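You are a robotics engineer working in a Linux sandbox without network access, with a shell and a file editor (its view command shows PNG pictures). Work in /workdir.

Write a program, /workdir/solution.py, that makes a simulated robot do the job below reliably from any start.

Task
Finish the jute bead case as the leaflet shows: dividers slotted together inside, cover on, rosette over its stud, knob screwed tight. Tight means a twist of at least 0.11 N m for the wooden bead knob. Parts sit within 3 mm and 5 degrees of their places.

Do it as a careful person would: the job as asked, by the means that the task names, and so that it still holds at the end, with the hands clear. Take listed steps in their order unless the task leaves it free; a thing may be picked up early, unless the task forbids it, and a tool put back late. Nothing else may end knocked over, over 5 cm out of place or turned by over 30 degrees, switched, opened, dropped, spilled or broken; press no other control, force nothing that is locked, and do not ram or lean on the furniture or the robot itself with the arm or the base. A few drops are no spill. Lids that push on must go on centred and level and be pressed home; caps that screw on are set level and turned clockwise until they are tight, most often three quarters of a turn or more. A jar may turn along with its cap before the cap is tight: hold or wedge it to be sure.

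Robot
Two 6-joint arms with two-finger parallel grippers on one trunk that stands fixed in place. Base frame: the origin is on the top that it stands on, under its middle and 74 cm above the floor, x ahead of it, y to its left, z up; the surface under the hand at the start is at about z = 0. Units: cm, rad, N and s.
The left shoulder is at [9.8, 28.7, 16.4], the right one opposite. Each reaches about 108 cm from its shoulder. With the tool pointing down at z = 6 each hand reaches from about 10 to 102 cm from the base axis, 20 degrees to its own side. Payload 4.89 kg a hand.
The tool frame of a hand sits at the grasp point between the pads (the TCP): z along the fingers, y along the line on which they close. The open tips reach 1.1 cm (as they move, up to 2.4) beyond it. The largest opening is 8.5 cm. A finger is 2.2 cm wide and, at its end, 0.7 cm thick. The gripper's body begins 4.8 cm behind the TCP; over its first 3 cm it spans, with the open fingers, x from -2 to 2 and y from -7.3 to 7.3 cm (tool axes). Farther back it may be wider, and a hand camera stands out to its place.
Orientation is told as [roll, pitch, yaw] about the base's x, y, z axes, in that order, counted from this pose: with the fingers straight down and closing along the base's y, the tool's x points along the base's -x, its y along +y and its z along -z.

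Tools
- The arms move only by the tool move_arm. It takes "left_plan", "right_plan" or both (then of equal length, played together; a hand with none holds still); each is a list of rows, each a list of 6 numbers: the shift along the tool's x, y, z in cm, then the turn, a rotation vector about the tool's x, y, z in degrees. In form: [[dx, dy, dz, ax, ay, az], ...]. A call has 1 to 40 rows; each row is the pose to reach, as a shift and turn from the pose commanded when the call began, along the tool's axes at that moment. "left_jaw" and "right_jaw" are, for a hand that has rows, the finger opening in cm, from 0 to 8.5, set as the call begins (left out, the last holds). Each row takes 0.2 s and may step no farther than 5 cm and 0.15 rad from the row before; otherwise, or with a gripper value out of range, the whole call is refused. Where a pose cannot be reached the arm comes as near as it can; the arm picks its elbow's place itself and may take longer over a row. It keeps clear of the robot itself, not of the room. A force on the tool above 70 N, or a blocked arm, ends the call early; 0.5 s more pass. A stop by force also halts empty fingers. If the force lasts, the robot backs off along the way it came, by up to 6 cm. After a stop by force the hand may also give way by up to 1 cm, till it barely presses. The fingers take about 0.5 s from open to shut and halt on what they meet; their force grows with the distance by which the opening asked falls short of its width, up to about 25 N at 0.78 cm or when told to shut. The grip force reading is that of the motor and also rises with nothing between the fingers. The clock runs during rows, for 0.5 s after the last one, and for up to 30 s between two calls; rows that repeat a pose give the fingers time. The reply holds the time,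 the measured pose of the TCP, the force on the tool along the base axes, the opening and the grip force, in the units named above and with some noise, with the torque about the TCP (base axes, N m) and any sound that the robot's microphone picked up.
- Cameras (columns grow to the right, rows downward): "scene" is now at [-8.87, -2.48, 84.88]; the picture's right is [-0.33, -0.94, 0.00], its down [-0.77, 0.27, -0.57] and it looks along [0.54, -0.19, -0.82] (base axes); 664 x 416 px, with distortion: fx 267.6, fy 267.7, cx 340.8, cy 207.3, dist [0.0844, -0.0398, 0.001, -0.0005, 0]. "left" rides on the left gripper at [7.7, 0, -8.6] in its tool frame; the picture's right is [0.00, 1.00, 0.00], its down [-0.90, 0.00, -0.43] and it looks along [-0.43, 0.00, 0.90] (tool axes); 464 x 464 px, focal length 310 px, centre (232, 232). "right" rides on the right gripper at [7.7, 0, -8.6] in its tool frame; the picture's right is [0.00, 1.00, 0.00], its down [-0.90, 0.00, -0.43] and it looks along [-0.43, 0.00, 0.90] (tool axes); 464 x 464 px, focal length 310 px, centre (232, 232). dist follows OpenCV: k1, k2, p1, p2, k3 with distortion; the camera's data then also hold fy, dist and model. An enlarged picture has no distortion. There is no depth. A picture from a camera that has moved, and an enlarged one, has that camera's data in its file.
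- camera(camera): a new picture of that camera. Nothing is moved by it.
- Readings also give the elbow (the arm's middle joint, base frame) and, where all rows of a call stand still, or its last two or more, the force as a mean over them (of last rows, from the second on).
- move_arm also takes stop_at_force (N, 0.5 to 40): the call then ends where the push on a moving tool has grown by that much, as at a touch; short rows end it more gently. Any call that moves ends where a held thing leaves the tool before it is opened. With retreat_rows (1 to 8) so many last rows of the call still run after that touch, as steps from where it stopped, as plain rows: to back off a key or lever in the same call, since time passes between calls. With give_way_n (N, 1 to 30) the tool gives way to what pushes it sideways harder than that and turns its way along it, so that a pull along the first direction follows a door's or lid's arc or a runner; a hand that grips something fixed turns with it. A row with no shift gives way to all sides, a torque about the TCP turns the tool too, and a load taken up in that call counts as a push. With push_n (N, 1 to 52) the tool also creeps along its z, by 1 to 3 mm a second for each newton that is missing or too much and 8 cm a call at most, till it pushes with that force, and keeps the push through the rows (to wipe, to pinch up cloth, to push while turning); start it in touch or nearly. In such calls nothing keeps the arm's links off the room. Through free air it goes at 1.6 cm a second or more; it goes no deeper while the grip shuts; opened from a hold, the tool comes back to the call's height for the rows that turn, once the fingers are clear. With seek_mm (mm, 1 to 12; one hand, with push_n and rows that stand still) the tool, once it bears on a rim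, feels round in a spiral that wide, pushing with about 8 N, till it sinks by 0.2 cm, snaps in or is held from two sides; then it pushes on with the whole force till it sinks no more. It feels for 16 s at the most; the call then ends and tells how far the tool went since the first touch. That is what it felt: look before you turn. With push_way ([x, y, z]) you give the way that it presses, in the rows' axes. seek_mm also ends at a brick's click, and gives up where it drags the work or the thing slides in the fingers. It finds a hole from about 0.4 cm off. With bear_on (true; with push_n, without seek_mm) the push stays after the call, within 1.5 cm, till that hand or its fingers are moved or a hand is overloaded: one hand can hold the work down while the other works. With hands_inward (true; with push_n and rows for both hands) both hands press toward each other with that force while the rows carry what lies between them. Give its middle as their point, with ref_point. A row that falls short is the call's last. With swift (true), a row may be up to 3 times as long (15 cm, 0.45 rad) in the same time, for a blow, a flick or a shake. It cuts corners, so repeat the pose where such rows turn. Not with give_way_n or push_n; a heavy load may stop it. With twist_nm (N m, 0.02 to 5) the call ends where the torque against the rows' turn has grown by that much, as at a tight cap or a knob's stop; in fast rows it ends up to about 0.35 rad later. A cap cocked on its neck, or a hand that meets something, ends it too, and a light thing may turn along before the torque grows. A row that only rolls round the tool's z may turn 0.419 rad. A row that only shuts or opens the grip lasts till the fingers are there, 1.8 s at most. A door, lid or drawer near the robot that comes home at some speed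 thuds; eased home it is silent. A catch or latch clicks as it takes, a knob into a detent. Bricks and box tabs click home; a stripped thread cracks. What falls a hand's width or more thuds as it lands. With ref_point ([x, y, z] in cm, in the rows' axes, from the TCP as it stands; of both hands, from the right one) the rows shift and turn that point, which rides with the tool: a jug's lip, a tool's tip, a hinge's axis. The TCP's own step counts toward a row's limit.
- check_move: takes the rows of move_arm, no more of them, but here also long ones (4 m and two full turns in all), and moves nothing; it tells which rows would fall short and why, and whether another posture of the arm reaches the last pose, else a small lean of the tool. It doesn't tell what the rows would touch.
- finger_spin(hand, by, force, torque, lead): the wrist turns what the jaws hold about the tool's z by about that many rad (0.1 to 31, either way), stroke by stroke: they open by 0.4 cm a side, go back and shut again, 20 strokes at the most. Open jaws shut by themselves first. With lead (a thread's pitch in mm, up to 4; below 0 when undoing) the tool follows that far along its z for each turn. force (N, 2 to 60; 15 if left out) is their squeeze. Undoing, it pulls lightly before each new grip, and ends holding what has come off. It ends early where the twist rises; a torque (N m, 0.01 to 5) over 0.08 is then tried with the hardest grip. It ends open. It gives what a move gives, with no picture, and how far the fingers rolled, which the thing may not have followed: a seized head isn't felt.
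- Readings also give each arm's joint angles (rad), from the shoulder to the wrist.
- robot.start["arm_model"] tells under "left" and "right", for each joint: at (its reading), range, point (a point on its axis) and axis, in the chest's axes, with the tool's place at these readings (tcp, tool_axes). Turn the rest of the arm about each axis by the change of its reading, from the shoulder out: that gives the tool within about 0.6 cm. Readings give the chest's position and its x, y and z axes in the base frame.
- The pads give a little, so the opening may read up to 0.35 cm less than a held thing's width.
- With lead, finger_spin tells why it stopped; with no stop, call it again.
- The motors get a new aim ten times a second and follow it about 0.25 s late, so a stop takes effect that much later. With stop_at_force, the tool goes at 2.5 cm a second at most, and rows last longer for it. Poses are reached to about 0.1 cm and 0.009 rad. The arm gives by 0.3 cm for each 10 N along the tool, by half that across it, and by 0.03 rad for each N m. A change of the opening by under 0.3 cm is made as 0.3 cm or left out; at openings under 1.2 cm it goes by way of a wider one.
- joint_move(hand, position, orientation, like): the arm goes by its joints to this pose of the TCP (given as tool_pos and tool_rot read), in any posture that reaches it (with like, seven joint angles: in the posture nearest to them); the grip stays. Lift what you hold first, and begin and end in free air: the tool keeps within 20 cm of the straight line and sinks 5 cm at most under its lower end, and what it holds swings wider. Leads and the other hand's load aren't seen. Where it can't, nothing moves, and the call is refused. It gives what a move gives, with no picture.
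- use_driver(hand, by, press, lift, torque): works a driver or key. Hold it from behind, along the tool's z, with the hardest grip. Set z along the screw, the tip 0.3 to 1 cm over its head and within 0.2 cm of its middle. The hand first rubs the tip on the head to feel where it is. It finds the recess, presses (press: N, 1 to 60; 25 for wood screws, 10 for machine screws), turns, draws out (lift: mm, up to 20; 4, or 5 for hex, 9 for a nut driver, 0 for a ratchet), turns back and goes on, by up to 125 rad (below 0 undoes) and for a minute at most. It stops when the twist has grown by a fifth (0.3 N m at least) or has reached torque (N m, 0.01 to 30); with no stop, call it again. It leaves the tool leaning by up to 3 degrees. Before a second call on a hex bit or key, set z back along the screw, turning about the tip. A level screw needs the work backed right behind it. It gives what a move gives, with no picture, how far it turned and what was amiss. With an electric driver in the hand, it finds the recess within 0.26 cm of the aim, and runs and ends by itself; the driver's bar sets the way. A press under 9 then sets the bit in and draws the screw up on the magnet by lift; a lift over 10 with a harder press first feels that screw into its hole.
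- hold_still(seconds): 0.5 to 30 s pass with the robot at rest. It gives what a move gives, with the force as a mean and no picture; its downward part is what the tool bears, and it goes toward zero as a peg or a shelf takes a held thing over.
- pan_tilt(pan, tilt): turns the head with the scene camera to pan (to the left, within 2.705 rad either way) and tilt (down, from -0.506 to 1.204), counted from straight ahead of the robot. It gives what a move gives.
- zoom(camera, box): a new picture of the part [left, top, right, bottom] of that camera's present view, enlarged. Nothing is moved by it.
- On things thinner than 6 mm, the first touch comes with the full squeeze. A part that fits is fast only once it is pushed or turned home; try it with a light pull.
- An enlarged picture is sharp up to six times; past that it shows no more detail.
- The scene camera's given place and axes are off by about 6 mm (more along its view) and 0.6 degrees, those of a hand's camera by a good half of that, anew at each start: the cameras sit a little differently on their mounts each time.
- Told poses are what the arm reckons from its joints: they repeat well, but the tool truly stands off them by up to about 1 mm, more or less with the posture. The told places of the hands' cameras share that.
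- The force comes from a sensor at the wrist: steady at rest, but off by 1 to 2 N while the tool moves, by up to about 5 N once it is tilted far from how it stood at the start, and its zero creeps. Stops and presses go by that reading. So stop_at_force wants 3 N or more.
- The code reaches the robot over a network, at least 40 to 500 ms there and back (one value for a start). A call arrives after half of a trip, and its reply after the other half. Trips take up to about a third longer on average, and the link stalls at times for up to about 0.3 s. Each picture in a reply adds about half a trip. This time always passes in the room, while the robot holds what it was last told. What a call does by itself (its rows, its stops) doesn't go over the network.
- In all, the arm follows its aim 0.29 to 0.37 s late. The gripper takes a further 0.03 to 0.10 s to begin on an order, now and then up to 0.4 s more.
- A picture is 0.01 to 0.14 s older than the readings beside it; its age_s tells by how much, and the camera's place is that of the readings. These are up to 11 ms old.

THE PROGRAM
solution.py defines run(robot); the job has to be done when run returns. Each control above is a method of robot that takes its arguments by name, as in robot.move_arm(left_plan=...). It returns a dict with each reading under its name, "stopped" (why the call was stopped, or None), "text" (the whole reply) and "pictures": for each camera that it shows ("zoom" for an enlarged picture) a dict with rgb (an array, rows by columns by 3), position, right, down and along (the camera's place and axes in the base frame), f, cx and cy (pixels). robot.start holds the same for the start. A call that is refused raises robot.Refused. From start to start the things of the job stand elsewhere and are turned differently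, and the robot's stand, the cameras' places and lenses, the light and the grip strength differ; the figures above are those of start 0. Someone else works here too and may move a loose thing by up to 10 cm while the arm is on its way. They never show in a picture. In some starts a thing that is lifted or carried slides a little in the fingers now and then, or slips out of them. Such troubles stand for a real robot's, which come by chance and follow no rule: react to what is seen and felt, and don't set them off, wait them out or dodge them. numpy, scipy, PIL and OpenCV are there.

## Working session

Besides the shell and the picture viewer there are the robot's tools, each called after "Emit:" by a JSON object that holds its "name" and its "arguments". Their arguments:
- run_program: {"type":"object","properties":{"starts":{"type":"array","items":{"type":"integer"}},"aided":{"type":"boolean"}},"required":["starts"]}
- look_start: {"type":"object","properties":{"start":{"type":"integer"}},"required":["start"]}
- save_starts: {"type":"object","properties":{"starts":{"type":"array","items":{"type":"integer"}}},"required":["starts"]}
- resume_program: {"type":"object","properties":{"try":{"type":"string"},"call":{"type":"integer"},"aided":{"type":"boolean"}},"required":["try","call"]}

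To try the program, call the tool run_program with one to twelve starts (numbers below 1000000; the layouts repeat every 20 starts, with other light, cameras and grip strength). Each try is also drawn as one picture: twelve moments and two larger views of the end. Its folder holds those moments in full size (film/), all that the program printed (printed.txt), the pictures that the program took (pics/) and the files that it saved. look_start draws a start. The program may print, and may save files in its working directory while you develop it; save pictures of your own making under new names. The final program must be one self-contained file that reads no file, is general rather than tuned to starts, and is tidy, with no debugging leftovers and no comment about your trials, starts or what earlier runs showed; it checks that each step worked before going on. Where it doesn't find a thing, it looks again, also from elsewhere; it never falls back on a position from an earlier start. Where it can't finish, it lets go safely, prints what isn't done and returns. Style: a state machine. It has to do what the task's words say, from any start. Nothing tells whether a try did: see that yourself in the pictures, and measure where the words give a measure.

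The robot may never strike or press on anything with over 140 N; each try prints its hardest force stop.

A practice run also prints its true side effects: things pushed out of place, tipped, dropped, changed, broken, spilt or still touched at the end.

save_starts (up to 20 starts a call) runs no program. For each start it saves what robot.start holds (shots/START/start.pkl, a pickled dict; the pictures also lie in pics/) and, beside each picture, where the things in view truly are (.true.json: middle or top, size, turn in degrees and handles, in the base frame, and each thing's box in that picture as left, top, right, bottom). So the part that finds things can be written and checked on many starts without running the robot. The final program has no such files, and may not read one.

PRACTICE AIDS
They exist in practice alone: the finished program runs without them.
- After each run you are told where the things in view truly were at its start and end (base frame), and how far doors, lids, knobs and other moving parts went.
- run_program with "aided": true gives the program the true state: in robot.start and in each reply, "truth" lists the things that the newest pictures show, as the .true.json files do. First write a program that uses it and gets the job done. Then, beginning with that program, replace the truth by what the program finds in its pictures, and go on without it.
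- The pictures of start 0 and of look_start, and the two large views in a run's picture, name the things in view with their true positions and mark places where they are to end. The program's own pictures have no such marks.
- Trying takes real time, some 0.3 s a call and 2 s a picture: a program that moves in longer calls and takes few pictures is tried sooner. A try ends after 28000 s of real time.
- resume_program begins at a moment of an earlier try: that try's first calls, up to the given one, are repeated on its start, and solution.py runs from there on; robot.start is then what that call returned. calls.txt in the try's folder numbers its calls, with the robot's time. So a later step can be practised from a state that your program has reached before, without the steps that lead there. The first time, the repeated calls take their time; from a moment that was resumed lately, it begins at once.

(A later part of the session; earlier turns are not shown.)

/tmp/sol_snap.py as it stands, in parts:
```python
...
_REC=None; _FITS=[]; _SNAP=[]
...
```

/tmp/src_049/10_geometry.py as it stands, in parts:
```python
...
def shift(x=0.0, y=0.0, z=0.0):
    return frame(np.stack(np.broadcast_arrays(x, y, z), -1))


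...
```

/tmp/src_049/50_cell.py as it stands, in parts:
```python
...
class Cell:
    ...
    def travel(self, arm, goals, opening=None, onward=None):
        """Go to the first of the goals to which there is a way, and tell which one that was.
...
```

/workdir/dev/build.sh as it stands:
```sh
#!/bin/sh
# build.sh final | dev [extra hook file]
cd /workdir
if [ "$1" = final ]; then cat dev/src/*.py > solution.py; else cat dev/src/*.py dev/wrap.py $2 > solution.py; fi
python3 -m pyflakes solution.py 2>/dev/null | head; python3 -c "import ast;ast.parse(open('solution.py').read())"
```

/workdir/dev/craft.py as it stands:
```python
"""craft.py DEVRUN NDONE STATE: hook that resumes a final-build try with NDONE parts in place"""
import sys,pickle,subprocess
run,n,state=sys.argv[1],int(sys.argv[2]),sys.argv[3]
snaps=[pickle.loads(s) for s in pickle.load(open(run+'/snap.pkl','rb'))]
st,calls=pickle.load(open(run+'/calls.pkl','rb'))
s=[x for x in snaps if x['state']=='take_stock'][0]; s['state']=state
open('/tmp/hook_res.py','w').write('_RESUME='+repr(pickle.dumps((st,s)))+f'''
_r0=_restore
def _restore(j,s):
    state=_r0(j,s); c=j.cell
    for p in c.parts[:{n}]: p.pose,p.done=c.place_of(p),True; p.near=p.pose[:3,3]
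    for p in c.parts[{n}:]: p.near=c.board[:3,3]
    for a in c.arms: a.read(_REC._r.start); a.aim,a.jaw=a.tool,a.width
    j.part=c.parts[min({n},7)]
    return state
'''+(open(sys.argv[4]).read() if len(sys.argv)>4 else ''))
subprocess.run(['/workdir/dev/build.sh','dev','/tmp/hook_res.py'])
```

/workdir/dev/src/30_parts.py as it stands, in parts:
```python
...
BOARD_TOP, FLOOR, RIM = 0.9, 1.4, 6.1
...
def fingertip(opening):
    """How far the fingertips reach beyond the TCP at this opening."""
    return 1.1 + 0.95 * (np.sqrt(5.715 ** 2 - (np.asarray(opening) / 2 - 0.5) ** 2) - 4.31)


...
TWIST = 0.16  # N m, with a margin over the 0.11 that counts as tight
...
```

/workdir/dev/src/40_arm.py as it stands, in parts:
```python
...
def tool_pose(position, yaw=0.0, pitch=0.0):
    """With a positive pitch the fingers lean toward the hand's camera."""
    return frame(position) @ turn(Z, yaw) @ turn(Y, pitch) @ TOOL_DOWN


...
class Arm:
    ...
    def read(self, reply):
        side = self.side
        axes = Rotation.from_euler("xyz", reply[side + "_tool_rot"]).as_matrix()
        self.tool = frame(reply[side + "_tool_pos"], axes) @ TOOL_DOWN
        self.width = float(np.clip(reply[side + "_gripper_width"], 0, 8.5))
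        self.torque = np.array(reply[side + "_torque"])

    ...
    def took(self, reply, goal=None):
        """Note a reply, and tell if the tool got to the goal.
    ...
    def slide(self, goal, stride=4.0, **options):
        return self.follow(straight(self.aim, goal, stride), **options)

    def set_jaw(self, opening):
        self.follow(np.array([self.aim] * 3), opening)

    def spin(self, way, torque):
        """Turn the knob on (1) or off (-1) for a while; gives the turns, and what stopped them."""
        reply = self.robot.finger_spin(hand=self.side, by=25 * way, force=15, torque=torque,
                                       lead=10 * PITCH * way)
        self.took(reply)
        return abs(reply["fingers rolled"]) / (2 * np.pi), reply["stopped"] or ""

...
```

```bash
cd /workdir && cut -c1-210 runs/059_start99/log.txt | sed 's/ cpu=.*//'
```

```text
[review] knob #0 t=0
   #4 f0 review cover x2 sup 1.01 st 0.00 [ 99 114]/[182 205] sc 104 [32.47  0.58  7.69] tilt 0.0 yaw 90.9  ERR [-0.03 -0.02 -0.01] true tilt 0 yaw -89
   #4 f1 review cover x2 sup 1.10 st 0.00 [ 98 132]/[182 205] sc 121 [32.46  0.56  7.68] tilt 0.7 yaw 90.7  ERR [-0.04 -0.04 -0.02] true tilt 0 yaw -89
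   #4 f2 review rosette x2 sup 0.27 st 0.27 [3 7]/[37 37] UNSEEN sc -9 [32.49  0.49  8.37] tilt 0.1 yaw 89.9  ERR [0.69 0.19 0.07] true tilt 0 yaw 52
   #10 f3 spot [47, 39, 31, -3, -10] rosette x2 sup 1.38 st 0.00 [35 39]/[46 56] sc 48 [31.7   0.34  8.52] tilt 0.9 yaw 95.3  ERR [-0.1   0.04  0.22] true tilt 0 yaw 52
Setback: the rosette has left its place
[find] rosette #10 t=753.2
   #16 f4 spot [44, 38, 25, 2, -1, -5] rosette x2 sup 1.26 st 0.00 [37 35]/[58 52] sc 44 [31.7   0.36  8.49] tilt 2.7 yaw 54.3  ERR [-0.1   0.06  0.19] true tilt 0 yaw 52
[make_way] rosette #16 t=761.0
[find] knob #16 t=761.0
   #22 f5 spot [47, 25, 19, 8, 6, 4] knob x2 sup 1.02 st 0.03 [34 46]/[59 66] sc 48 [32.42  0.62  9.82] tilt 1.2 yaw 94.5  ERR [-0.08  0.02  0.02] true tilt 0 yaw -163
[unscrew] knob #22 t=768.7
   #26 finger_spin left [32.39, 0.63, 12.06] F [-0.8, 0.3, -1.1] w 2.28 it has come off its thread and is still held fingers rolled: -1.92 | strokes: 2 | stopped: it has come off its thread and is still held
   #27 move_arm left [32.46, 0.57, 11.85] F [-0.3, 1.4, -1.0] w 2.28 stopped in row 13 (left hand): the force on the tool changed by as much as was asked; the commanded pose now lies on the row's line, as far a
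   #28 finger_spin left [32.46, 0.63, 12.39] F [0.1, 0.0, -1.3] w 2.28 it has come off its thread and is still held fingers rolled: -4.538 | strokes: 2 | stopped: it has come off its thread and is still held
   #29 move_arm left [32.48, 0.54, 12.07] F [-0.4, 0.5, -1.1] w 2.28 stopped in row 9 (left hand): the force on the tool changed by as much as was asked; the commanded pose now lies on the row's line, as far al
   #30 finger_spin left [32.44, 0.55, 12.49] F [-0.2, -0.2, -0.3] w 3.53  fingers rolled: -16.581 | strokes: 6
   #32 finger_spin left [32.43, 0.56, 12.37] F [-0.4, 0.4, -0.8] w 3.53  fingers rolled: -14.486 | strokes: 6
   #34 finger_spin left [32.52, 0.48, 12.92] F [-0.3, 0.0, -0.3] w 2.28 it has come off its thread and is still held fingers rolled: -5.061 | strokes: 3 | stopped: it has come off its thread and is still held
   #36 finger_spin left [32.5, 0.47, 12.87] F [-0.4, 0.1, -0.8] w 2.28 it has come off its thread and is still held fingers rolled: -1.92 | strokes: 2 | stopped: it has come off its thread and is still held
[set_down] knob #37 t=999.2
   #42 move_arm left [30.02, -24.05, 3.91] F [-0.2, 0.3, 0.5] w 2.28 stopped in row 7 (left hand): the force on the tool changed by as much as was asked; the commanded pose now lies on the row's line, as far al
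[review] knob #44 t=1013.6
   #50 f6 review cover x2 sup 1.04 st 0.00 [117 103]/[205 189] sc 114 [32.56  0.51  7.71] tilt 0.0 yaw 89.8  ERR [-0.04  0.01  0.01] true tilt 0 yaw -90
   #50 f7 review cover x2 sup 1.07 st 0.00 [121 106]/[205 190] sc 120 [32.54  0.52  7.72] tilt 0.5 yaw 89.8  ERR [-0.06  0.02  0.02] true tilt 0 yaw -90
[find] rosette #50 t=1020.4
   #56 f8 spot [63, 31, 31, 1] rosette x2 sup 1.14 st 0.00 [42 67]/[86 97] sc 63 [31.62  0.16  8.52] tilt 1.1 yaw -0.6  ERR [0.02 0.06 0.12] true tilt 0 yaw 50
[reach] rosette #56 t=1029.5
[close] rosette #58 t=1034.8
   #59 f9 close rosette x1 sup 1.29 st 0.00 [64]/[96] sc 38 [31.56  0.14  8.52] tilt 1.1 yaw 79.8  ERR [-0.04  0.04  0.12] true tilt 0 yaw 50
[carry_over] rosette #63 t=1043.2
[align] rosette #65 t=1045.4
   #70 f10 measure stud x1 sup 0.16 st 0.00 [3]/[36] UNSEEN sc -3 [32.54  0.49  7.7 ] tilt 0.0 yaw 89.9  ERR [-3.26  2.09 -3.3 ] true tilt 1 yaw -95
   #70 f11 measure rosette x2 sup 0.96 st 0.06 [45 46]/[94 88] sc 43 [34.82 -1.91 11.69] tilt 0.5 yaw 74.8  ERR [ 0.02 -0.11 -0.01] true tilt 1 yaw 46
   #70 f12 measure rosette x2 sup 0.99 st 0.06 [53 40]/[93 88] sc 45 [34.77 -1.9  11.74] tilt 1.5 yaw 74.9  ERR [-0.03 -0.1   0.04] true tilt 1 yaw 46
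[insert] rosette #70 t=1051.9
   #72 move_arm left [32.59, 0.49, 11.01] F [-0.1, -0.3, -0.6] w 4.79 stopped in row 16 (left hand): the force on the tool changed by as much as was asked; the commanded pose now lies on the row's line, as far 
[release] rosette #72 t=1062.2
[check] rosette #74 t=1065.6
   #76 f13 check rosette x2 sup 1.00 st 0.02 [42 47]/[88 82] sc 44 [32.44  0.37  9.  ] tilt 2.0 yaw 74.6  ERR [ 0.04 -0.03  0.  ] true tilt 4 yaw 45
   #76 f14 check rosette x2 sup 0.96 st 0.04 [42 42]/[87 80] sc 38 [32.4   0.38  8.92] tilt 0.8 yaw 74.6  ERR [ 0.   -0.02 -0.08] true tilt 4 yaw 45
Setback: the rosette is not seen in its place
[find] rosette #76 t=1065.6
   #80 f15 spot [59, 35, 13, 6, 6, 0] rosette x2 sup 1.16 st 0.06 [52 52]/[89 85] sc 60 [32.35  0.4   9.14] tilt 5.8 yaw 70.9  ERR [-0.05  0.    0.14] true tilt 4 yaw 45
[reach] rosette #80 t=1073.1
[close] rosette #82 t=1079.6
   #83 f16 close rosette x1 sup 1.26 st 0.04 [55]/[84] sc 32 [32.3   0.39  9.14] tilt 5.8 yaw 42.6  ERR [-0.1  -0.01  0.14] true tilt 4 yaw 45
[carry_over] rosette #87 t=1088.1
[align] rosette #89 t=1090.5
   #92 f17 measure stud x1 sup 0.17 st 0.00 [4]/[36] UNSEEN sc -3 [32.51  0.48  7.7 ] tilt 0.0 yaw 89.9  ERR [-3.19  1.98 -3.2 ] true tilt 2 yaw -92
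   #92 f18 measure rosette x2 sup 0.97 st 0.04 [50 42]/[93 89] sc 45 [34.77 -1.89 11.69] tilt 1.6 yaw 44.7  ERR [-0.03 -0.09  0.09] true tilt 2 yaw 48
   #92 f19 measure rosette x2 sup 0.99 st 0.04 [52 41]/[93 88] sc 47 [34.76 -1.9  11.69] tilt 1.5 yaw 44.7  ERR [-0.04 -0.1   0.09] true tilt 2 yaw 48
[insert] rosette #92 t=1092.4
   #95 move_arm left [32.56, 0.49, 11.04] F [0.1, 0.4, -1.1] w 4.79 stopped in row 17 (left hand): the force on the tool changed by as much as was asked; the commanded pose now lies on the row's line, as far al
[release] rosette #95 t=1103.1
[check] rosette #97 t=1106.5
   #99 f20 check rosette x2 sup 1.06 st 0.02 [54 40]/[89 83] sc 49 [32.5   0.51  9.14] tilt 0.5 yaw 44.8  ERR [0.   0.01 0.04] true tilt 1 yaw 49
   #99 f21 check rosette x2 sup 1.01 st 0.02 [52 38]/[89 82] sc 44 [32.51  0.51  9.1 ] tilt 0.2 yaw 44.8  ERR [0.01 0.01 0.  ] true tilt 1 yaw 49
Setback: the rosette is not seen in its place
[find] rosette #99 t=1106.5
   #103 f22 spot [62, 35, 4, 0, 0, 0] rosette x2 sup 1.18 st 0.02 [57 46]/[91 78] sc 62 [32.47  0.52  9.2 ] tilt 2.1 yaw 41.0  ERR [-0.03  0.02  0.1 ] true tilt 1 yaw 49
[reach] rosette #103 t=1113.9
[close] rosette #105 t=1120.7
   #106 f23 close rosette x1 sup 1.26 st 0.04 [59]/[91] sc 34 [32.45  0.54  9.2 ] tilt 2.1 yaw 51.6  ERR [-0.05  0.04  0.1 ] true tilt 1 yaw 49
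[carry_over] rosette #110 t=1129.3
[align] rosette #112 t=1131.7
   #115 f24 measure stud x1 sup 0.20 st 0.00 [4]/[36] UNSEEN sc -2 [32.55  0.49  7.7 ] tilt 0.0 yaw 89.9  ERR [-3.25  2.19 -3.2 ] true tilt 1 yaw -99
   #115 f25 measure rosette x2 sup 0.98 st 0.04 [47 46]/[94 88] sc 46 [34.85 -1.94 11.67] tilt 0.5 yaw 44.9  ERR [ 0.05 -0.04  0.07] true tilt 1 yaw 42
   #115 f26 measure rosette x2 sup 0.98 st 0.04 [46 46]/[93 88] sc 46 [34.85 -1.94 11.67] tilt 0.6 yaw 44.8  ERR [ 0.05 -0.04  0.07] true tilt 1 yaw 42
[insert] rosette #115 t=1133.7
   #117 move_arm left [32.38, 0.57, 11.01] F [-0.3, 0.3, -0.6] w 4.79 stopped in row 16 (left hand): the force on the tool changed by as much as was asked; the commanded pose now lies on the row's line, as far 
[release] rosette #117 t=1143.7
[check] rosette #119 t=1147.2
   #121 f27 check rosette x2 sup 1.05 st 0.04 [54 40]/[89 84] sc 47 [32.44  0.49  9.14] tilt 0.5 yaw 45.1  ERR [-0.06 -0.01  0.04] true tilt 1 yaw 40
   #121 f28 check rosette x2 sup 1.01 st 0.02 [44 45]/[87 82] sc 43 [32.47  0.48  9.06] tilt 1.2 yaw 45.1  ERR [-0.03 -0.02 -0.04] true tilt 1 yaw 40
Setback: the rosette is not seen in its place
[find] rosette #121 t=1147.2
   #125 f29 spot [62, 34, 8, 6, 4, 3] rosette x2 sup 1.18 st 0.02 [56 49]/[90 79] sc 62 [32.39  0.51  9.21] tilt 2.3 yaw 40.8  ERR [-0.11  0.01  0.11] true tilt 1 yaw 40
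[reach] rosette #125 t=1154.5
[close] rosette #127 t=1161.4
   #128 f30 close rosette x1 sup 1.24 st 0.04 [60]/[94] sc 34 [32.39  0.5   9.22] tilt 2.2 yaw 59.7  ERR [-0.11 -0.    0.12] true tilt 1 yaw 40
[carry_over] rosette #132 t=1169.8
[align] rosette #134 t=1173.3
   #139 f31 measure stud x1 sup 0.09 st 0.00 [2]/[37] UNSEEN sc -4 [32.47  0.45  7.7 ] tilt 0.0 yaw 89.9  ERR [-3.83 -0.75 -3.2 ] true tilt 2 yaw -57
   #139 f32 measure rosette x2 sup 0.88 st 0.08 [38 39]/[93 76] sc 32 [35.8   0.45 11.62] tilt 0.6 yaw 104.5  ERR [ 0.1  -0.05  0.02] true tilt 3 yaw 83
   #139 f33 measure rosette x2 sup 0.90 st 0.09 [42 36]/[92 76] sc 34 [35.8   0.43 11.62] tilt 1.4 yaw 104.5  ERR [ 0.1  -0.07  0.02] true tilt 3 yaw 83
[insert] rosette #139 t=1177.9
   #142 move_arm left [32.47, 0.51, 10.98] F [0.4, 0.1, -0.8] w 4.75 stopped in row 17 (left hand): the force on the tool changed by as much as was asked; the commanded pose now lies on the row's line, as far a
[release] rosette #142 t=1189.3
[check] rosette #144 t=1192.7
   #146 f34 check rosette x2 sup 1.08 st 0.04 [55 43]/[89 85] sc 50 [32.41  0.52  9.16] tilt 0.6 yaw 104.5  ERR [0.01 0.02 0.06] true tilt 1 yaw 82
   #146 f35 check rosette x2 sup 1.03 st 0.06 [48 44]/[90 81] sc 45 [32.47  0.51  9.04] tilt 1.2 yaw 104.6  ERR [ 0.07  0.01 -0.06] true tilt 1 yaw 82
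Setback: the rosette is not seen in its place
[find] rosette #146 t=1192.7
   #150 f36 spot [67, 33, 10, 6, 5, 0] rosette x2 sup 1.19 st 0.06 [62 55]/[96 92] sc 68 [32.37  0.5   9.26] tilt 2.0 yaw 103.9  ERR [-0.03 -0.    0.16] true tilt 1 yaw 82
[reach] rosette #150 t=1199.5
[close] rosette #152 t=1207.6
   #153 f37 close rosette x1 sup 1.21 st 0.04 [59]/[95] sc 33 [32.32  0.53  9.26] tilt 1.9 yaw 106.1  ERR [-0.08  0.03  0.16] true tilt 1 yaw 82
[carry_over] rosette #157 t=1215.9
[align] rosette #159 t=1218.2
   #164 f38 measure stud x1 sup 0.23 st 0.00 [5]/[36] UNSEEN sc -2 [32.48  0.47  7.7 ] tilt 0.0 yaw 89.9  ERR [-3.02  1.57 -3.2 ] true tilt 2 yaw -60
   #164 f39 measure rosette x2 sup 0.93 st 0.06 [49 38]/[94 88] sc 40 [34.78 -1.82 11.63] tilt 2.7 yaw 104.7  ERR [-0.02 -0.02  0.03] true tilt 2 yaw 81
   #164 f40 measure rosette x2 sup 0.93 st 0.06 [40 48]/[93 88] sc 40 [34.83 -1.84 11.58] tilt 1.1 yaw 104.8  ERR [ 0.03 -0.04 -0.02] true tilt 2 yaw 81
[insert] rosette #164 t=1222.2
   #166 move_arm left [32.47, 0.49, 11.01] F [0.2, -0.3, -0.8] w 4.75 stopped in row 17 (left hand): the force on the tool changed by as much as was asked; the commanded pose now lies on the row's line, as far 
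[release] rosette #166 t=1232.1
[check] rosette #168 t=1235.6
   #170 f41 check rosette x2 sup 1.05 st 0.06 [53 40]/[89 82] sc 46 [32.54  0.52  9.15] tilt 0.9 yaw 104.8  ERR [-0.06  0.02  0.05] true tilt 0 yaw 83
   #170 f42 check rosette x2 sup 1.01 st 0.06 [46 43]/[88 81] sc 43 [32.6   0.51  9.04] tilt 0.9 yaw 104.8  ERR [-0.    0.01 -0.06] true tilt 0 yaw 83
Setback: the rosette is not seen in its place
[find] rosette #170 t=1235.6
   #176 f43 spot [63, 28, 12, 9, 4, 3] rosette x2 sup 1.10 st 0.00 [62 49]/[97 97] sc 64 [32.53  0.55  9.27] tilt 0.2 yaw 109.0  ERR [-0.07  0.05  0.17] true tilt 0 yaw 83
[reach] rosette #176 t=1244.1
[close] rosette #178 t=1249.2
   #179 f44 close rosette x1 sup 1.24 st 0.04 [62]/[97] sc 35 [32.48  0.54  9.27] tilt 0.2 yaw 150.4  ERR [-0.12  0.04  0.17] true tilt 0 yaw 83
[carry_over] rosette #183 t=1257.7
[align] rosette #185 t=1260.9
   #188 f45 measure stud x1 sup 0.31 st 0.00 [7]/[37] UNSEEN sc -1 [32.51  0.44  7.7 ] tilt 0.0 yaw 89.9  ERR [-3.19 -1.06 -3.2 ] true tilt 0 yaw -13
   #188 f46 measure rosette x2 sup 1.01 st 0.04 [49 38]/[94 73] sc 45 [35.82  0.46 11.63] tilt 0.6 yaw -165.2  ERR [ 0.02 -0.04  0.03] true tilt 0 yaw 127
   #188 f47 measure rosette x2 sup 1.02 st 0.04 [49 39]/[93 73] sc 45 [35.82  0.45 11.63] tilt 0.8 yaw -165.3  ERR [ 0.02 -0.05  0.03] true tilt 0 yaw 127
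[insert] rosette #188 t=1262.8
   #190 move_arm left [32.46, 0.55, 11.03] F [-0.7, -0.3, -0.8] w 4.75 stopped in row 17 (left hand): the force on the tool changed by as much as was asked; the commanded pose now lies on the row's line, as far
[release] rosette #190 t=1272.9
[check] rosette #192 t=1276.3
   #194 f48 check rosette x2 sup 1.08 st 0.04 [54 43]/[90 83] sc 50 [32.42  0.49  9.14] tilt 0.1 yaw -165.3  ERR [ 0.02 -0.01  0.04] true tilt 0 yaw 129
   #194 f49 check rosette x2 sup 1.05 st 0.04 [47 46]/[90 82] sc 47 [32.45  0.5   9.07] tilt 1.1 yaw -165.3  ERR [ 0.05 -0.   -0.03] true tilt 0 yaw 129
Setback: the rosette is not seen in its place
[find] rosette #194 t=1276.3
   #200 f50 spot [73, 41, 13, 9, 9, 8] rosette x2 sup 1.19 st 0.00 [61 60]/[96 99] sc 73 [32.4   0.49  9.32] tilt 1.5 yaw -158.4  ERR [-0.   -0.01  0.22] true tilt 0 yaw 129
[reach] rosette #200 t=1285.0
[close] rosette #202 t=1290.8
   #203 f51 close rosette x1 sup 1.24 st 0.00 [62]/[97] sc 37 [32.33  0.54  9.32] tilt 1.4 yaw 166.4  ERR [-0.07  0.04  0.22] true tilt 0 yaw 129
[carry_over] rosette #207 t=1299.2
[align] rosette #209 t=1301.4
   #212 f52 measure stud x1 sup 0.09 st 0.00 [2]/[36] UNSEEN sc -4 [32.5   0.47  7.7 ] tilt 0.0 yaw 89.9  ERR [-2.3   1.37 -3.1 ] true tilt 1 yaw -15
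   #212 f53 measure rosette x2 sup 0.95 st 0.02 [48 42]/[94 87] sc 44 [34.86 -1.9  11.55] tilt 0.9 yaw 164.8  ERR [-0.04 -0.    0.05] true tilt 1 yaw 126
   #212 f54 measure rosette x2 sup 0.96 st 0.02 [42 48]/[93 87] sc 45 [34.88 -1.91 11.53] tilt 0.7 yaw 164.9  ERR [-0.02 -0.01  0.03] true tilt 1 yaw 126
[insert] rosette #212 t=1303.2
   #214 move_arm left [32.42, 0.53, 11.14] F [0.1, -0.6, -1.5] w 4.69 stopped in row 16 (left hand): the force on the tool changed by as much as was asked; the commanded pose now lies on the row's line, as far 
[release] rosette #214 t=1312.6
[check] rosette #216 t=1316.1
   #218 f55 check rosette x2 sup 1.07 st 0.02 [52 44]/[89 83] sc 50 [32.45  0.53  9.13] tilt 0.5 yaw 164.8  ERR [-0.05  0.03  0.03] true tilt 1 yaw 121
   #218 f56 check rosette x2 sup 1.01 st 0.02 [43 46]/[86 81] sc 44 [32.46  0.52  9.04] tilt 1.4 yaw 164.9  ERR [-0.04  0.02 -0.06] true tilt 1 yaw 121
Setback: the rosette is not seen in its place
[find] rosette #218 t=1316.1
   #224 f57 spot [55, 29, 14, 14, 14, 8] rosette x2 sup 1.07 st 0.02 [58 40]/[98 79] sc 55 [32.44  0.56  9.22] tilt 2.5 yaw 167.8  ERR [-0.06  0.06  0.12] true tilt 1 yaw 121
[reach] rosette #224 t=1325.9
[close] rosette #226 t=1332.2
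   #227 f58 close rosette x1 sup 1.14 st 0.00 [57]/[96] sc 31 [32.39  0.54  9.23] tilt 2.4 yaw 174.6  ERR [-0.11  0.04  0.13] true tilt 1 yaw 121
[carry_over] rosette #231 t=1340.8
[align] rosette #233 t=1343.2
   #236 f59 measure stud x1 sup 0.03 st 0.00 [1]/[36] UNSEEN sc -5 [32.51  0.48  7.7 ] tilt 0.0 yaw 89.9  ERR [-2.59  1.38 -3.2 ] true tilt 2 yaw -28
   #236 f60 measure rosette x2 sup 0.92 st 0.02 [48 39]/[94 87] sc 41 [34.92 -1.91 11.63] tilt 1.3 yaw 164.7  ERR [ 0.02 -0.01  0.03] true tilt 2 yaw 112
   #236 f61 measure rosette x2 sup 0.91 st 0.00 [44 42]/[93 87] sc 41 [34.92 -1.9  11.65] tilt 0.6 yaw 164.7  ERR [ 0.02 -0.    0.05] true tilt 2 yaw 112
[insert] rosette #236 t=1345.1
   #238 move_arm left [32.45, 0.52, 11.02] F [0.0, -0.1, -0.7] w 4.75 stopped in row 16 (left hand): the force on the tool changed by as much as was asked; the commanded pose now lies on the row's line, as far 
[release] rosette #238 t=1355.5
[check] rosette #240 t=1358.9
   #242 f62 check rosette x2 sup 1.05 st 0.02 [51 43]/[89 82] sc 48 [32.53  0.48  9.14] tilt 0.7 yaw 164.7  ERR [ 0.03 -0.02  0.04] true tilt 1 yaw 114
   #242 f63 check rosette x2 sup 1.03 st 0.02 [50 41]/[89 81] sc 46 [32.52  0.49  9.11] tilt 0.5 yaw 164.7  ERR [ 0.02 -0.01  0.01] true tilt 1 yaw 114
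Setback: the rosette is not seen in its place
[find] rosette #242 t=1358.9
   #248 f64 spot [60, 26, 9, 6, 5, 3] rosette x2 sup 1.12 st 0.02 [62 42]/[99 81] sc 60 [32.49  0.53  9.27] tilt 2.3 yaw 162.0  ERR [-0.01  0.03  0.17] true tilt 1 yaw 114
[reach] rosette #248 t=1367.4
[close] rosette #250 t=1372.3
   #251 f65 close rosette x1 sup 1.18 st 0.00 [59]/[97] sc 33 [32.45  0.51  9.27] tilt 2.2 yaw 139.5  ERR [-0.05  0.01  0.17] true tilt 1 yaw 114
[carry_over] rosette #255 t=1380.6
[align] rosette #257 t=1382.9
   #260 f66 measure stud x1 sup 0.00 st 0.00 [0]/[36] UNSEEN sc -5 [32.51  0.47  7.7 ] tilt 0.0 yaw 89.9  ERR [-2.49  1.27 -3.2 ] true tilt 2 yaw -31
   #260 f67 measure rosette x2 sup 0.91 st 0.04 [48 37]/[94 87] sc 39 [34.83 -1.84 11.65] tilt 1.9 yaw 134.9  ERR [ 0.03 -0.04  0.05] true tilt 2 yaw 110
   #260 f68 measure rosette x2 sup 0.92 st 0.04 [52 35]/[95 88] sc 40 [34.82 -1.85 11.63] tilt 2.9 yaw 134.7  ERR [ 0.02 -0.05  0.03] true tilt 2 yaw 110
[insert] rosette #260 t=1384.8
   #263 move_arm left [32.55, 0.43, 11.11] F [0.0, 0.4, -1.4] w 4.75 stopped in row 15 (left hand): the force on the tool changed by as much as was asked; the commanded pose now lies on the row's line, as far a
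[release] rosette #263 t=1396.2
[check] rosette #265 t=1399.6
   #267 f69 check rosette x2 sup 1.05 st 0.04 [52 41]/[89 81] sc 47 [32.58  0.43  9.14] tilt 1.1 yaw 134.8  ERR [-0.02  0.03  0.04] true tilt 1 yaw 111
   #267 f70 check rosette x2 sup 1.02 st 0.04 [45 45]/[87 81] sc 44 [32.59  0.42  9.06] tilt 1.0 yaw 134.7  ERR [-0.01  0.02 -0.04] true tilt 1 yaw 111
Setback: the rosette is not seen in its place
[find] rosette #267 t=1399.6
   #273 f71 spot [63, 33, 6, 6, 5, 2] rosette x2 sup 1.10 st 0.02 [57 55]/[96 98] sc 64 [32.58  0.46  9.21] tilt 0.3 yaw 137.4  ERR [-0.02  0.06  0.11] true tilt 1 yaw 111
[reach] rosette #273 t=1410.2
[close] rosette #275 t=1418.3
   #276 f72 close rosette x1 sup 1.20 st 0.00 [56]/[90] sc 32 [32.55  0.45  9.21] tilt 0.3 yaw 174.8  ERR [-0.05  0.05  0.11] true tilt 1 yaw 111
[carry_over] rosette #280 t=1426.8
[align] rosette #282 t=1429.2
   #285 f73 measure stud x1 sup 0.11 st 0.00 [2]/[36] UNSEEN sc -4 [32.47  0.45  7.7 ] tilt 0.0 yaw 89.9  ERR [-2.73  1.35 -3.2 ] true tilt 0 yaw -40
   #285 f74 measure rosette x2 sup 0.93 st 0.06 [45 43]/[94 88] sc 42 [34.88 -1.87 11.69] tilt 1.4 yaw 164.7  ERR [ 0.08 -0.07  0.09] true tilt 1 yaw 100
   #285 f75 measure rosette x2 sup 0.93 st 0.06 [44 43]/[94 88] sc 41 [34.88 -1.87 11.69] tilt 1.5 yaw 164.7  ERR [ 0.08 -0.07  0.09] true tilt 1 yaw 100
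[insert] rosette #285 t=1431.2
   #287 move_arm left [32.37, 0.59, 10.97] F [0.6, -0.5, 0.2] w 4.75 stopped in row 16 (left hand): the force on the tool changed by as much as was asked; the commanded pose now lies on the row's line, as far a
[release] rosette #287 t=1441.8
[check] rosette #289 t=1445.2
   #291 f76 check rosette x2 sup 1.04 st 0.06 [51 42]/[88 84] sc 46 [32.48  0.45  9.16] tilt 1.1 yaw 164.8  ERR [-0.02 -0.05  0.06] true tilt 1 yaw 99
   #291 f77 check rosette x2 sup 1.00 st 0.06 [48 41]/[88 83] sc 42 [32.49  0.46  9.13] tilt 1.0 yaw 164.7  ERR [-0.01 -0.04  0.03] true tilt 1 yaw 99
Setback: the rosette is not seen in its place
[find] rosette #291 t=1445.2
   #297 f78 spot [56, 23, 11, 7, 6, 5] rosette x2 sup 1.06 st 0.04 [62 41]/[99 89] sc 56 [32.47  0.5   9.29] tilt 2.7 yaw 167.1  ERR [-0.03  0.    0.19] true tilt 1 yaw 99
[reach] rosette #297 t=1453.5
[close] rosette #299 t=1458.4
   #300 f79 close rosette x1 sup 1.18 st 0.04 [59]/[97] sc 32 [32.41  0.49  9.29] tilt 2.6 yaw 118.6  ERR [-0.09 -0.01  0.19] true tilt 1 yaw 99
[carry_over] rosette #304 t=1466.9
[align] rosette #306 t=1469.1
   #309 f80 measure stud x1 sup 0.07 st 0.00 [2]/[36] UNSEEN sc -4 [32.52  0.48  7.7 ] tilt 0.0 yaw 89.9  ERR [-2.68  1.38 -3.1 ] true tilt 3 yaw -41
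   #309 f81 measure rosette x2 sup 0.90 st 0.04 [50 36]/[94 87] sc 39 [34.81 -1.87 11.65] tilt 3.1 yaw 119.8  ERR [ 0.01 -0.07  0.05] true tilt 2 yaw 99
   #309 f82 measure rosette x2 sup 0.93 st 0.04 [50 38]/[94 88] sc 41 [34.8  -1.87 11.65] tilt 3.3 yaw 120.0  ERR [ 0.   -0.07  0.05] true tilt 2 yaw 99
[insert] rosette #309 t=1471.0
   #312 move_arm left [32.68, 0.51, 11.19] F [0.3, 0.2, -0.9] w 4.75 stopped in row 15 (left hand): the force on the tool changed by as much as was asked; the commanded pose now lies on the row's line, as far a
[release] rosette #312 t=1481.2
[check] rosette #314 t=1484.7
   #316 f83 check rosette x2 sup 1.09 st 0.02 [53 43]/[89 82] sc 51 [32.62  0.46  9.19] tilt 0.7 yaw 120.4  ERR [ 0.02 -0.04  0.09] true tilt 1 yaw 99
   #316 f84 check rosette x2 sup 1.05 st 0.02 [44 47]/[86 81] sc 47 [32.64  0.45  9.1 ] tilt 1.5 yaw 120.4  ERR [ 0.04 -0.05  0.  ] true tilt 1 yaw 99
Setback: the rosette is not seen in its place
[find] rosette #316 t=1484.7
   #322 f85 spot [58, 19, 8, 5, 5, 4] rosette x2 sup 1.05 st 0.02 [53 53]/[96 97] sc 58 [32.62  0.5   9.26] tilt 0.8 yaw 118.4  ERR [0.02 0.   0.16] true tilt 1 yaw 99
[reach] rosette #322 t=1494.2
[close] rosette #324 t=1500.3
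   #325 f86 close rosette x1 sup 1.20 st 0.00 [60]/[97] sc 34 [32.57  0.49  9.26] tilt 0.7 yaw -158.9  ERR [-0.03 -0.01  0.16] true tilt 1 yaw 99
[carry_over] rosette #329 t=1508.6
[align] rosette #331 t=1510.9
   #334 f87 measure stud x1 sup 0.28 st 0.00 [6]/[36] UNSEEN sc -1 [32.5   0.47  7.7 ] tilt 0.0 yaw 89.9  ERR [-2.8   1.37 -3.2 ] true tilt 1 yaw -49
   #334 f88 measure rosette x2 sup 0.96 st 0.09 [43 48]/[94 87] sc 42 [34.87 -1.84 11.69] tilt 1.3 yaw -164.9  ERR [ 0.07 -0.04  0.09] true tilt 1 yaw 92
   #334 f89 measure rosette x2 sup 0.96 st 0.07 [42 48]/[94 87] sc 43 [34.87 -1.84 11.68] tilt 1.3 yaw -164.9  ERR [ 0.07 -0.04  0.08] true tilt 1 yaw 92
[insert] rosette #334 t=1512.8
   #338 move_arm left [32.44, 0.56, 11.05] F [0.1, 0.0, -1.1] w 4.65 stopped in row 16 (left hand): the force on the tool changed by as much as was asked; the commanded pose now lies on the row's line, as far a
[release] rosette #338 t=1524.8
[check] rosette #340 t=1528.2
   #342 f90 check rosette x2 sup 1.03 st 0.06 [51 41]/[89 83] sc 44 [32.49  0.49  9.19] tilt 1.0 yaw -164.9  ERR [-0.01 -0.01  0.09] true tilt 1 yaw 91
   #342 f91 check rosette x2 sup 1.00 st 0.04 [49 39]/[88 82] sc 42 [32.49  0.49  9.16] tilt 0.8 yaw -164.9  ERR [-0.01 -0.01  0.06] true tilt 1 yaw 91
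Setback: the rosette is not seen in its place
[give_up] rosette #342 t=1528.2
[finish] rosette #342 t=1528.2
Not done: rosette, knob.
```

```bash
cd /workdir && cat > /tmp/hook_sq.py <<'E'
def _show(tag):
    r=_REC.camera(camera='left')
    print(tag,[(t['name'].split()[-1],t['centre'],t.get('yaw'),t.get('tilt')) for t in r['truth'] if t['name'].split()[-1] in('cover','rosette','knob','board')],file=_sys.__stdout__)
def _onstate(j,nm):
    c=j.cell; arm=c.arms[0]
    yaw=np.degrees(np.arctan2(-.3,-.7))+90+180
    tools=tool_pose((32.5,.6,RIM+1.1+fingertip(4)),np.array([yaw,yaw-180]))
    i=c.travel(arm,shift(z=4)@tools,7.5); arm.slide(tools[i],.5,stop_at_force=4); _show('down')
    for w in (5.6,5.0,4.5,3.8):
        arm.set_jaw(w); _show((w,arm.width,_REC.calls[-1][2]['left_wrist_force']))
    arm.set_jaw(6.5); _show('open')
    return lambda: None
E
python3 dev/craft.py runs/058_start99 8 review /tmp/hook_sq.py
```

```text
(no output)
```

Emit:
{"name": "resume_program", "arguments": {"try": "runs/049_start99", "call": 318, "aided": true}}

```text
start 99: the program ran to its end; ended at 768 s after 14 calls; force stops 0; side effects: none; picture: runs/060_start99/film.png
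truly, at the start (base frame, cm): long card divider middle [32.5, 14.0, 2.8], turned 0.0 degrees; long card divider middle [32.5, 19.5, 2.8], turned 0.0 degrees; short card divider middle [32.5, 25.0, 2.8], turned 0.0 degrees; short card divider middle [32.5, 30.5, 2.8], turned 0.0 degrees; short card divider middle [32.5, 36.0, 2.8], turned 0.0 degrees; bead case cover middle [36.0, -20.2, 3.2], turned -105.0 degrees; pierced rosette middle [9.8, -27.1, 0.5], turned 133.0 degrees; wooden bead knob middle [44.6, -32.6, 1.4], turned 165.0 degrees; bead case leaflet middle [56.4, 1.3, 13.3], turned -86.0 degrees; jute bead case middle [32.5, 0.5, 3.5], turned -90.0 degrees; project board middle [32.5, 0.5, 1.4], turned -90.0 degrees
truly, at the end (base frame, cm): bead case cover middle [32.7, 0.8, 7.7], turned -89.0 degrees; pierced rosette middle [32.0, 0.5, 8.3], turned 51.0 degrees; wooden bead knob middle [32.7, 0.8, 9.8], turned -163.0 degrees; jute bead case middle [32.7, 0.8, 3.5], turned -90.0 degrees; project board middle [32.7, 0.7, 1.4], turned -90.0 degrees; bead case leaflet middle [56.4, 1.3, 13.3], turned -86.0 degrees
down [('cover', [32.5, 0.6, 7.7], -89.0, 0), ('rosette', [31.8, 0.3, 8.3], 52.0, 0), ('knob', [32.5, 0.6, 9.8], -163.0, 0), ('board', [32.5, 0.7, 1.4], -90.0, 0)]
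(5.6, 5.68, [-4.0, -0.3, 1.5]) [('cover', [32.7, 0.7, 7.7], -90.0, 0), ('rosette', [32.0, 0.5, 8.3], 51.0, 0), ('knob', [32.7, 0.7, 9.8], -164.0, 0), ('board', [32.5, 0.7, 1.4], -90.0, 0)]
(5.0, 5.15, [-7.7, -3.0, 3.3]) [('cover', [32.8, 0.8, 7.7], -90.0, 0), ('rosette', [32.1, 0.5, 8.4], 51.0, 0), ('knob', [32.8, 0.8, 9.8], -163.0, 0), ('board', [32.6, 0.7, 1.4], -90.0, 0)]
(4.5, 5.15, [-9.0, -2.2, 5.4]) [('cover', [32.8, 0.9, 7.7], -89.0, 0), ('rosette', [32.1, 0.6, 8.4], 51.0, 0), ('knob', [32.8, 0.9, 9.8], -163.0, 0), ('board', [32.6, 0.7, 1.4], -90.0, 0)]
(3.8, 5.15, [-8.8, -0.9, 5.7]) [('cover', [32.8, 0.9, 7.7], -89.0, 0), ('rosette', [32.0, 0.6, 8.4], 52.0, 0), ('knob', [32.8, 0.9, 9.8], -162.0, 0), ('board', [32.7, 0.7, 1.4], -90.0, 0)]
open [('cover', [32.7, 0.8, 7.7], -89.0, 0), ('rosette', [32.0, 0.5, 8.3], 51.0, 0), ('knob', [32.7, 0.8, 9.8], -163.0, 0), ('board', [32.7, 0.7, 1.4], -90.0, 0)]
setbacks 0 | [review] knob #0 t=0 cpu=0
```

```bash
cd /workdir && cat > /tmp/hook_loop.py <<'E'
def _tr():
    r=_REC.camera(camera='left'); return {t['name'].split()[-1]:np.array([*t['centre'],t.get('yaw',0)]) for t in r['truth']}
def _onstate(j,nm):
    c=j.cell; arm=c.arms[0]; rng=np.random.default_rng(1); out=[]
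    for n in range(60):
        arm.set_jaw(3.9); T=_tr()
        arm.slide(tool_pose((*(T['knob'][:2]+rng.normal(size=2)*.07),11.95)),.4)
        k=0
        for _ in range(4):
            turns,stop=arm.spin(1,TWIST); k+=turns
            if stop: break
        T=_tr(); d=T['rosette']-T['cover']; print(n,'turns %.2f'%k,d,T['knob']); out.append('%.1f/%d'%(norm(d[:2]),T['rosette'][3]))
        if norm(d[:2])>.35: break
        for _ in range(2):
            arm.set_jaw(3.9); arm.slide(tool_pose((*T['knob'][:2],11.95),-80),.4); arm.set_jaw(1.4)
            arm.slide(tool_pose((*T['knob'][:2],11.99),rng.uniform(40,95)),.4)
    print(' '.join(out),file=_sys.__stdout__)
    return lambda: None
E
python3 dev/craft.py runs/058_start99 8 review /tmp/hook_loop.py
```

```text
(no output)
```

Emit:
{"name": "resume_program", "arguments": {"try": "runs/049_start99", "call": 314, "aided": true}}

```text
start 99: the program ran to its end; ended at 3849 s after 829 calls; force stops 0; side effects: bb knob is still touched; picture: runs/061_start99/film.png
truly, at the start (base frame, cm): long card divider middle [32.5, 14.0, 2.8], turned 0.0 degrees; long card divider middle [32.5, 19.5, 2.8], turned 0.0 degrees; short card divider middle [32.5, 25.0, 2.8], turned 0.0 degrees; short card divider middle [32.5, 30.5, 2.8], turned 0.0 degrees; short card divider middle [32.5, 36.0, 2.8], turned 0.0 degrees; bead case cover middle [36.0, -20.2, 3.2], turned -105.0 degrees; pierced rosette middle [9.8, -27.1, 0.5], turned 133.0 degrees; wooden bead knob middle [44.6, -32.6, 1.4], turned 165.0 degrees; bead case leaflet middle [56.4, 1.3, 13.3], turned -86.0 degrees; jute bead case middle [32.5, 0.5, 3.5], turned -90.0 degrees; project board middle [32.5, 0.5, 1.4], turned -90.0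 degrees
truly, at the end (base frame, cm): bead case cover middle [32.6, 0.6, 7.7], turned -89.0 degrees; pierced rosette middle [32.7, 0.6, 8.3], turned 55.0 degrees; wooden bead knob middle [32.6, 0.6, 9.8], turned 159.0 degrees; jute bead case middle [32.6, 0.6, 3.5], turned -89.0 degrees; project board middle [32.6, 0.6, 1.4], turned -90.0 degrees; bead case leaflet middle [56.4, 1.3, 13.3], turned -86.0 degrees
0.1/56 0.0/56 0.1/56 0.1/56 0.1/56 0.1/55 0.1/56 0.1/56 0.1/55 0.1/54 0.1/55 0.1/56 0.1/56 0.0/56 0.1/55 0.1/55 0.1/55 0.1/54 0.1/56 0.1/55 0.1/56 0.1/54 0.1/54 0.1/54 0.1/55 0.1/56 0.1/56 0.1/58 0.1/59 0.0/59 0.1/59 0.1/59 0.1/59 0.1/56 0.1/56 0.1/56 0.1/57 0.1/57 0.1/56 0.0/55 0.1/56 0.0/56 0.0/56 0.1/56 0.1/56 0.0/55 0.1/55 0.1/55 0.1/55 0.1/56 0.1/56 0.1/53 0.1/55 0.0/53 0.1/53 0.0/53 0.0/53 0.0/53 0.0/55 0.1/54
setbacks 0 | 59 turns 0.17 [  0.1  -0.1   0.6 144. ] [ 32.6   0.6   9.8 156. ]
```

```bash
cd /workdir && python3 dev/craft.py runs/058_start99 7 review /tmp/hook_sq.py && sed -n '360,364p' runs/059_start99/calls.txt
```

```text
360 1010.0 s move_arm
361 1011.8 s move_arm
362 1013.6 s move_arm
363 1013.9 s check_move
364 1016.9 s move_arm
```

Emit:
{"name": "resume_program", "arguments": {"try": "runs/059_start99", "call": 368, "aided": true}}

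```text
start 99: the program ran to its end; ended at 1053 s after 15 calls; force stops 0; side effects: none; picture: runs/062_start99/film.png
truly, at the start (base frame, cm): long card divider middle [32.5, 14.0, 2.8], turned 0.0 degrees; long card divider middle [32.5, 19.5, 2.8], turned 0.0 degrees; short card divider middle [32.5, 25.0, 2.8], turned 0.0 degrees; short card divider middle [32.5, 30.5, 2.8], turned 0.0 degrees; short card divider middle [32.5, 36.0, 2.8], turned 0.0 degrees; bead case cover middle [36.0, -20.2, 3.2], turned -105.0 degrees; pierced rosette middle [9.8, -27.1, 0.5], turned 133.0 degrees; wooden bead knob middle [44.6, -32.6, 1.4], turned 165.0 degrees; bead case leaflet middle [56.4, 1.3, 13.3], turned -86.0 degrees; jute bead case middle [32.5, 0.5, 3.5], turned -90.0 degrees; project board middle [32.5, 0.5, 1.4], turned -90.0 degrees
truly, at the end (base frame, cm): bead case cover middle [32.9, 1.0, 7.7], turned -90.0 degrees; pierced rosette middle [32.3, 0.7, 8.4], turned 50.0 degrees; wooden bead knob middle [30.4, -23.8, 1.9], turned 157.0 degrees; jute bead case middle [32.9, 0.9, 3.5], turned -90.0 degrees; project board middle [33.0, 0.9, 1.4], turned -90.0 degrees; bead case leaflet middle [56.4, 1.3, 13.3], turned -86.0 degrees
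down [('cover', [32.6, 0.5, 7.7], -90.0, 0), ('rosette', [31.6, 0.1, 8.4], 50.0, 0), ('knob', [30.0, -24.1, 1.9], 157.0, 0), ('board', [32.5, 0.6, 1.4], -90.0, 0)]
(5.6, 5.68, [-2.5, -2.7, 1.0]) [('cover', [32.9, 0.9, 7.7], -90.0, 0), ('rosette', [32.0, 0.6, 8.4], 50.0, 0), ('knob', [30.3, -24.0, 1.9], 157.0, 0), ('board', [32.8, 0.7, 1.4], -90.0, 0)]
(5.0, 5.35, [-0.3, 0.5, -0.2]) [('cover', [33.0, 1.2, 7.7], -90.0, 0), ('rosette', [32.1, 0.9, 8.4], 50.0, 0), ('knob', [30.4, -23.9, 1.9], 157.0, 0), ('board', [32.9, 0.9, 1.4], -90.0, 0)]
(4.5, 5.21, [-0.5, 0.2, -0.8]) [('cover', [33.0, 1.2, 7.7], -91.0, 0), ('rosette', [32.2, 0.9, 8.4], 50.0, 0), ('knob', [30.4, -23.9, 1.9], 157.0, 0), ('board', [32.9, 0.8, 1.4], -90.0, 0)]
(3.8, 5.02, [0.0, -0.2, -0.7]) [('cover', [32.9, 1.1, 7.7], -89.0, 0), ('rosette', [32.3, 0.9, 8.4], 51.0, 1), ('knob', [30.4, -23.8, 1.9], 157.0, 0), ('board', [33.0, 0.9, 1.4], -90.0, 0)]
open [('cover', [32.9, 1.0, 7.7], -90.0, 0), ('rosette', [32.3, 0.7, 8.4], 50.0, 1), ('knob', [30.4, -23.8, 1.9], 157.0, 0), ('board', [33.0, 0.9, 1.4], -90.0, 0)]
setbacks 0 | [review] knob #0 t=0 cpu=0
```

```bash
cd /workdir && python3 - <<'E'
s=open('/tmp/hook_sq.py').read()
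s=s.replace('''    for w in (5.6,5.0,4.5,3.8):
        arm.set_jaw(w); _show''','''    for w in (3.5,0,0,0):
        arm.set_jaw(w); arm.took(_REC.hold_still(seconds=6)); _show''').replace("(32.5,.6,RIM","(32.25,.45,RIM").replace("'cover','rosette','knob','board'","'cover','rosette'")
open('/tmp/hook_sq.py','w').write(s)
E
python3 dev/craft.py runs/058_start99 7 review /tmp/hook_sq.py
```

```text
(no output)
```

Emit:
{"name": "resume_program", "arguments": {"try": "runs/059_start99", "call": 368, "aided": true}}

```text
start 99: the program ran to its end; ended at 1079 s after 19 calls; force stops 0; side effects: none; picture: runs/063_start99/film.png
truly, at the start (base frame, cm): long card divider middle [32.5, 14.0, 2.8], turned 0.0 degrees; long card divider middle [32.5, 19.5, 2.8], turned 0.0 degrees; short card divider middle [32.5, 25.0, 2.8], turned 0.0 degrees; short card divider middle [32.5, 30.5, 2.8], turned 0.0 degrees; short card divider middle [32.5, 36.0, 2.8], turned 0.0 degrees; bead case cover middle [36.0, -20.2, 3.2], turned -105.0 degrees; pierced rosette middle [9.8, -27.1, 0.5], turned 133.0 degrees; wooden bead knob middle [44.6, -32.6, 1.4], turned 165.0 degrees; bead case leaflet middle [56.4, 1.3, 13.3], turned -86.0 degrees; jute bead case middle [32.5, 0.5, 3.5], turned -90.0 degrees; project board middle [32.5, 0.5, 1.4], turned -90.0 degrees
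truly, at the end (base frame, cm): bead case cover middle [32.6, 0.8, 7.7], turned -90.0 degrees; pierced rosette middle [32.1, 0.6, 8.4], turned 51.0 degrees; wooden bead knob middle [30.2, -24.0, 1.9], turned 157.0 degrees; jute bead case middle [32.6, 0.7, 3.5], turned -90.0 degrees; project board middle [32.7, 0.7, 1.4], turned -90.0 degrees; bead case leaflet middle [56.4, 1.3, 13.3], turned -86.0 degrees
down [('cover', [32.6, 0.5, 7.7], -90.0, 0), ('rosette', [31.6, 0.1, 8.4], 50.0, 0)]
(3.5, 5.02, [0.3, -0.2, -0.6]) [('cover', [32.7, 0.7, 7.7], -90.0, 0), ('rosette', [32.2, 0.5, 8.4], 51.0, 1)]
(0, 4.85, [-1.3, 0.4, 1.4]) [('cover', [32.6, 0.7, 7.8], -89.0, 1), ('rosette', [32.2, 0.5, 8.5], 52.0, 1)]
(0, 4.85, [0.0, 0.1, 0.6]) [('cover', [32.6, 0.8, 7.8], -89.0, 1), ('rosette', [32.2, 0.6, 8.5], 52.0, 0)]
(0, 4.85, [0.9, -0.4, -0.6]) [('cover', [32.5, 0.9, 7.8], -88.0, 1), ('rosette', [32.1, 0.7, 8.5], 52.0, 1)]
open [('cover', [32.6, 0.8, 7.7], -90.0, 0), ('rosette', [32.1, 0.6, 8.4], 51.0, 1)]
setbacks 0 | [review] knob #0 t=0 cpu=0
```

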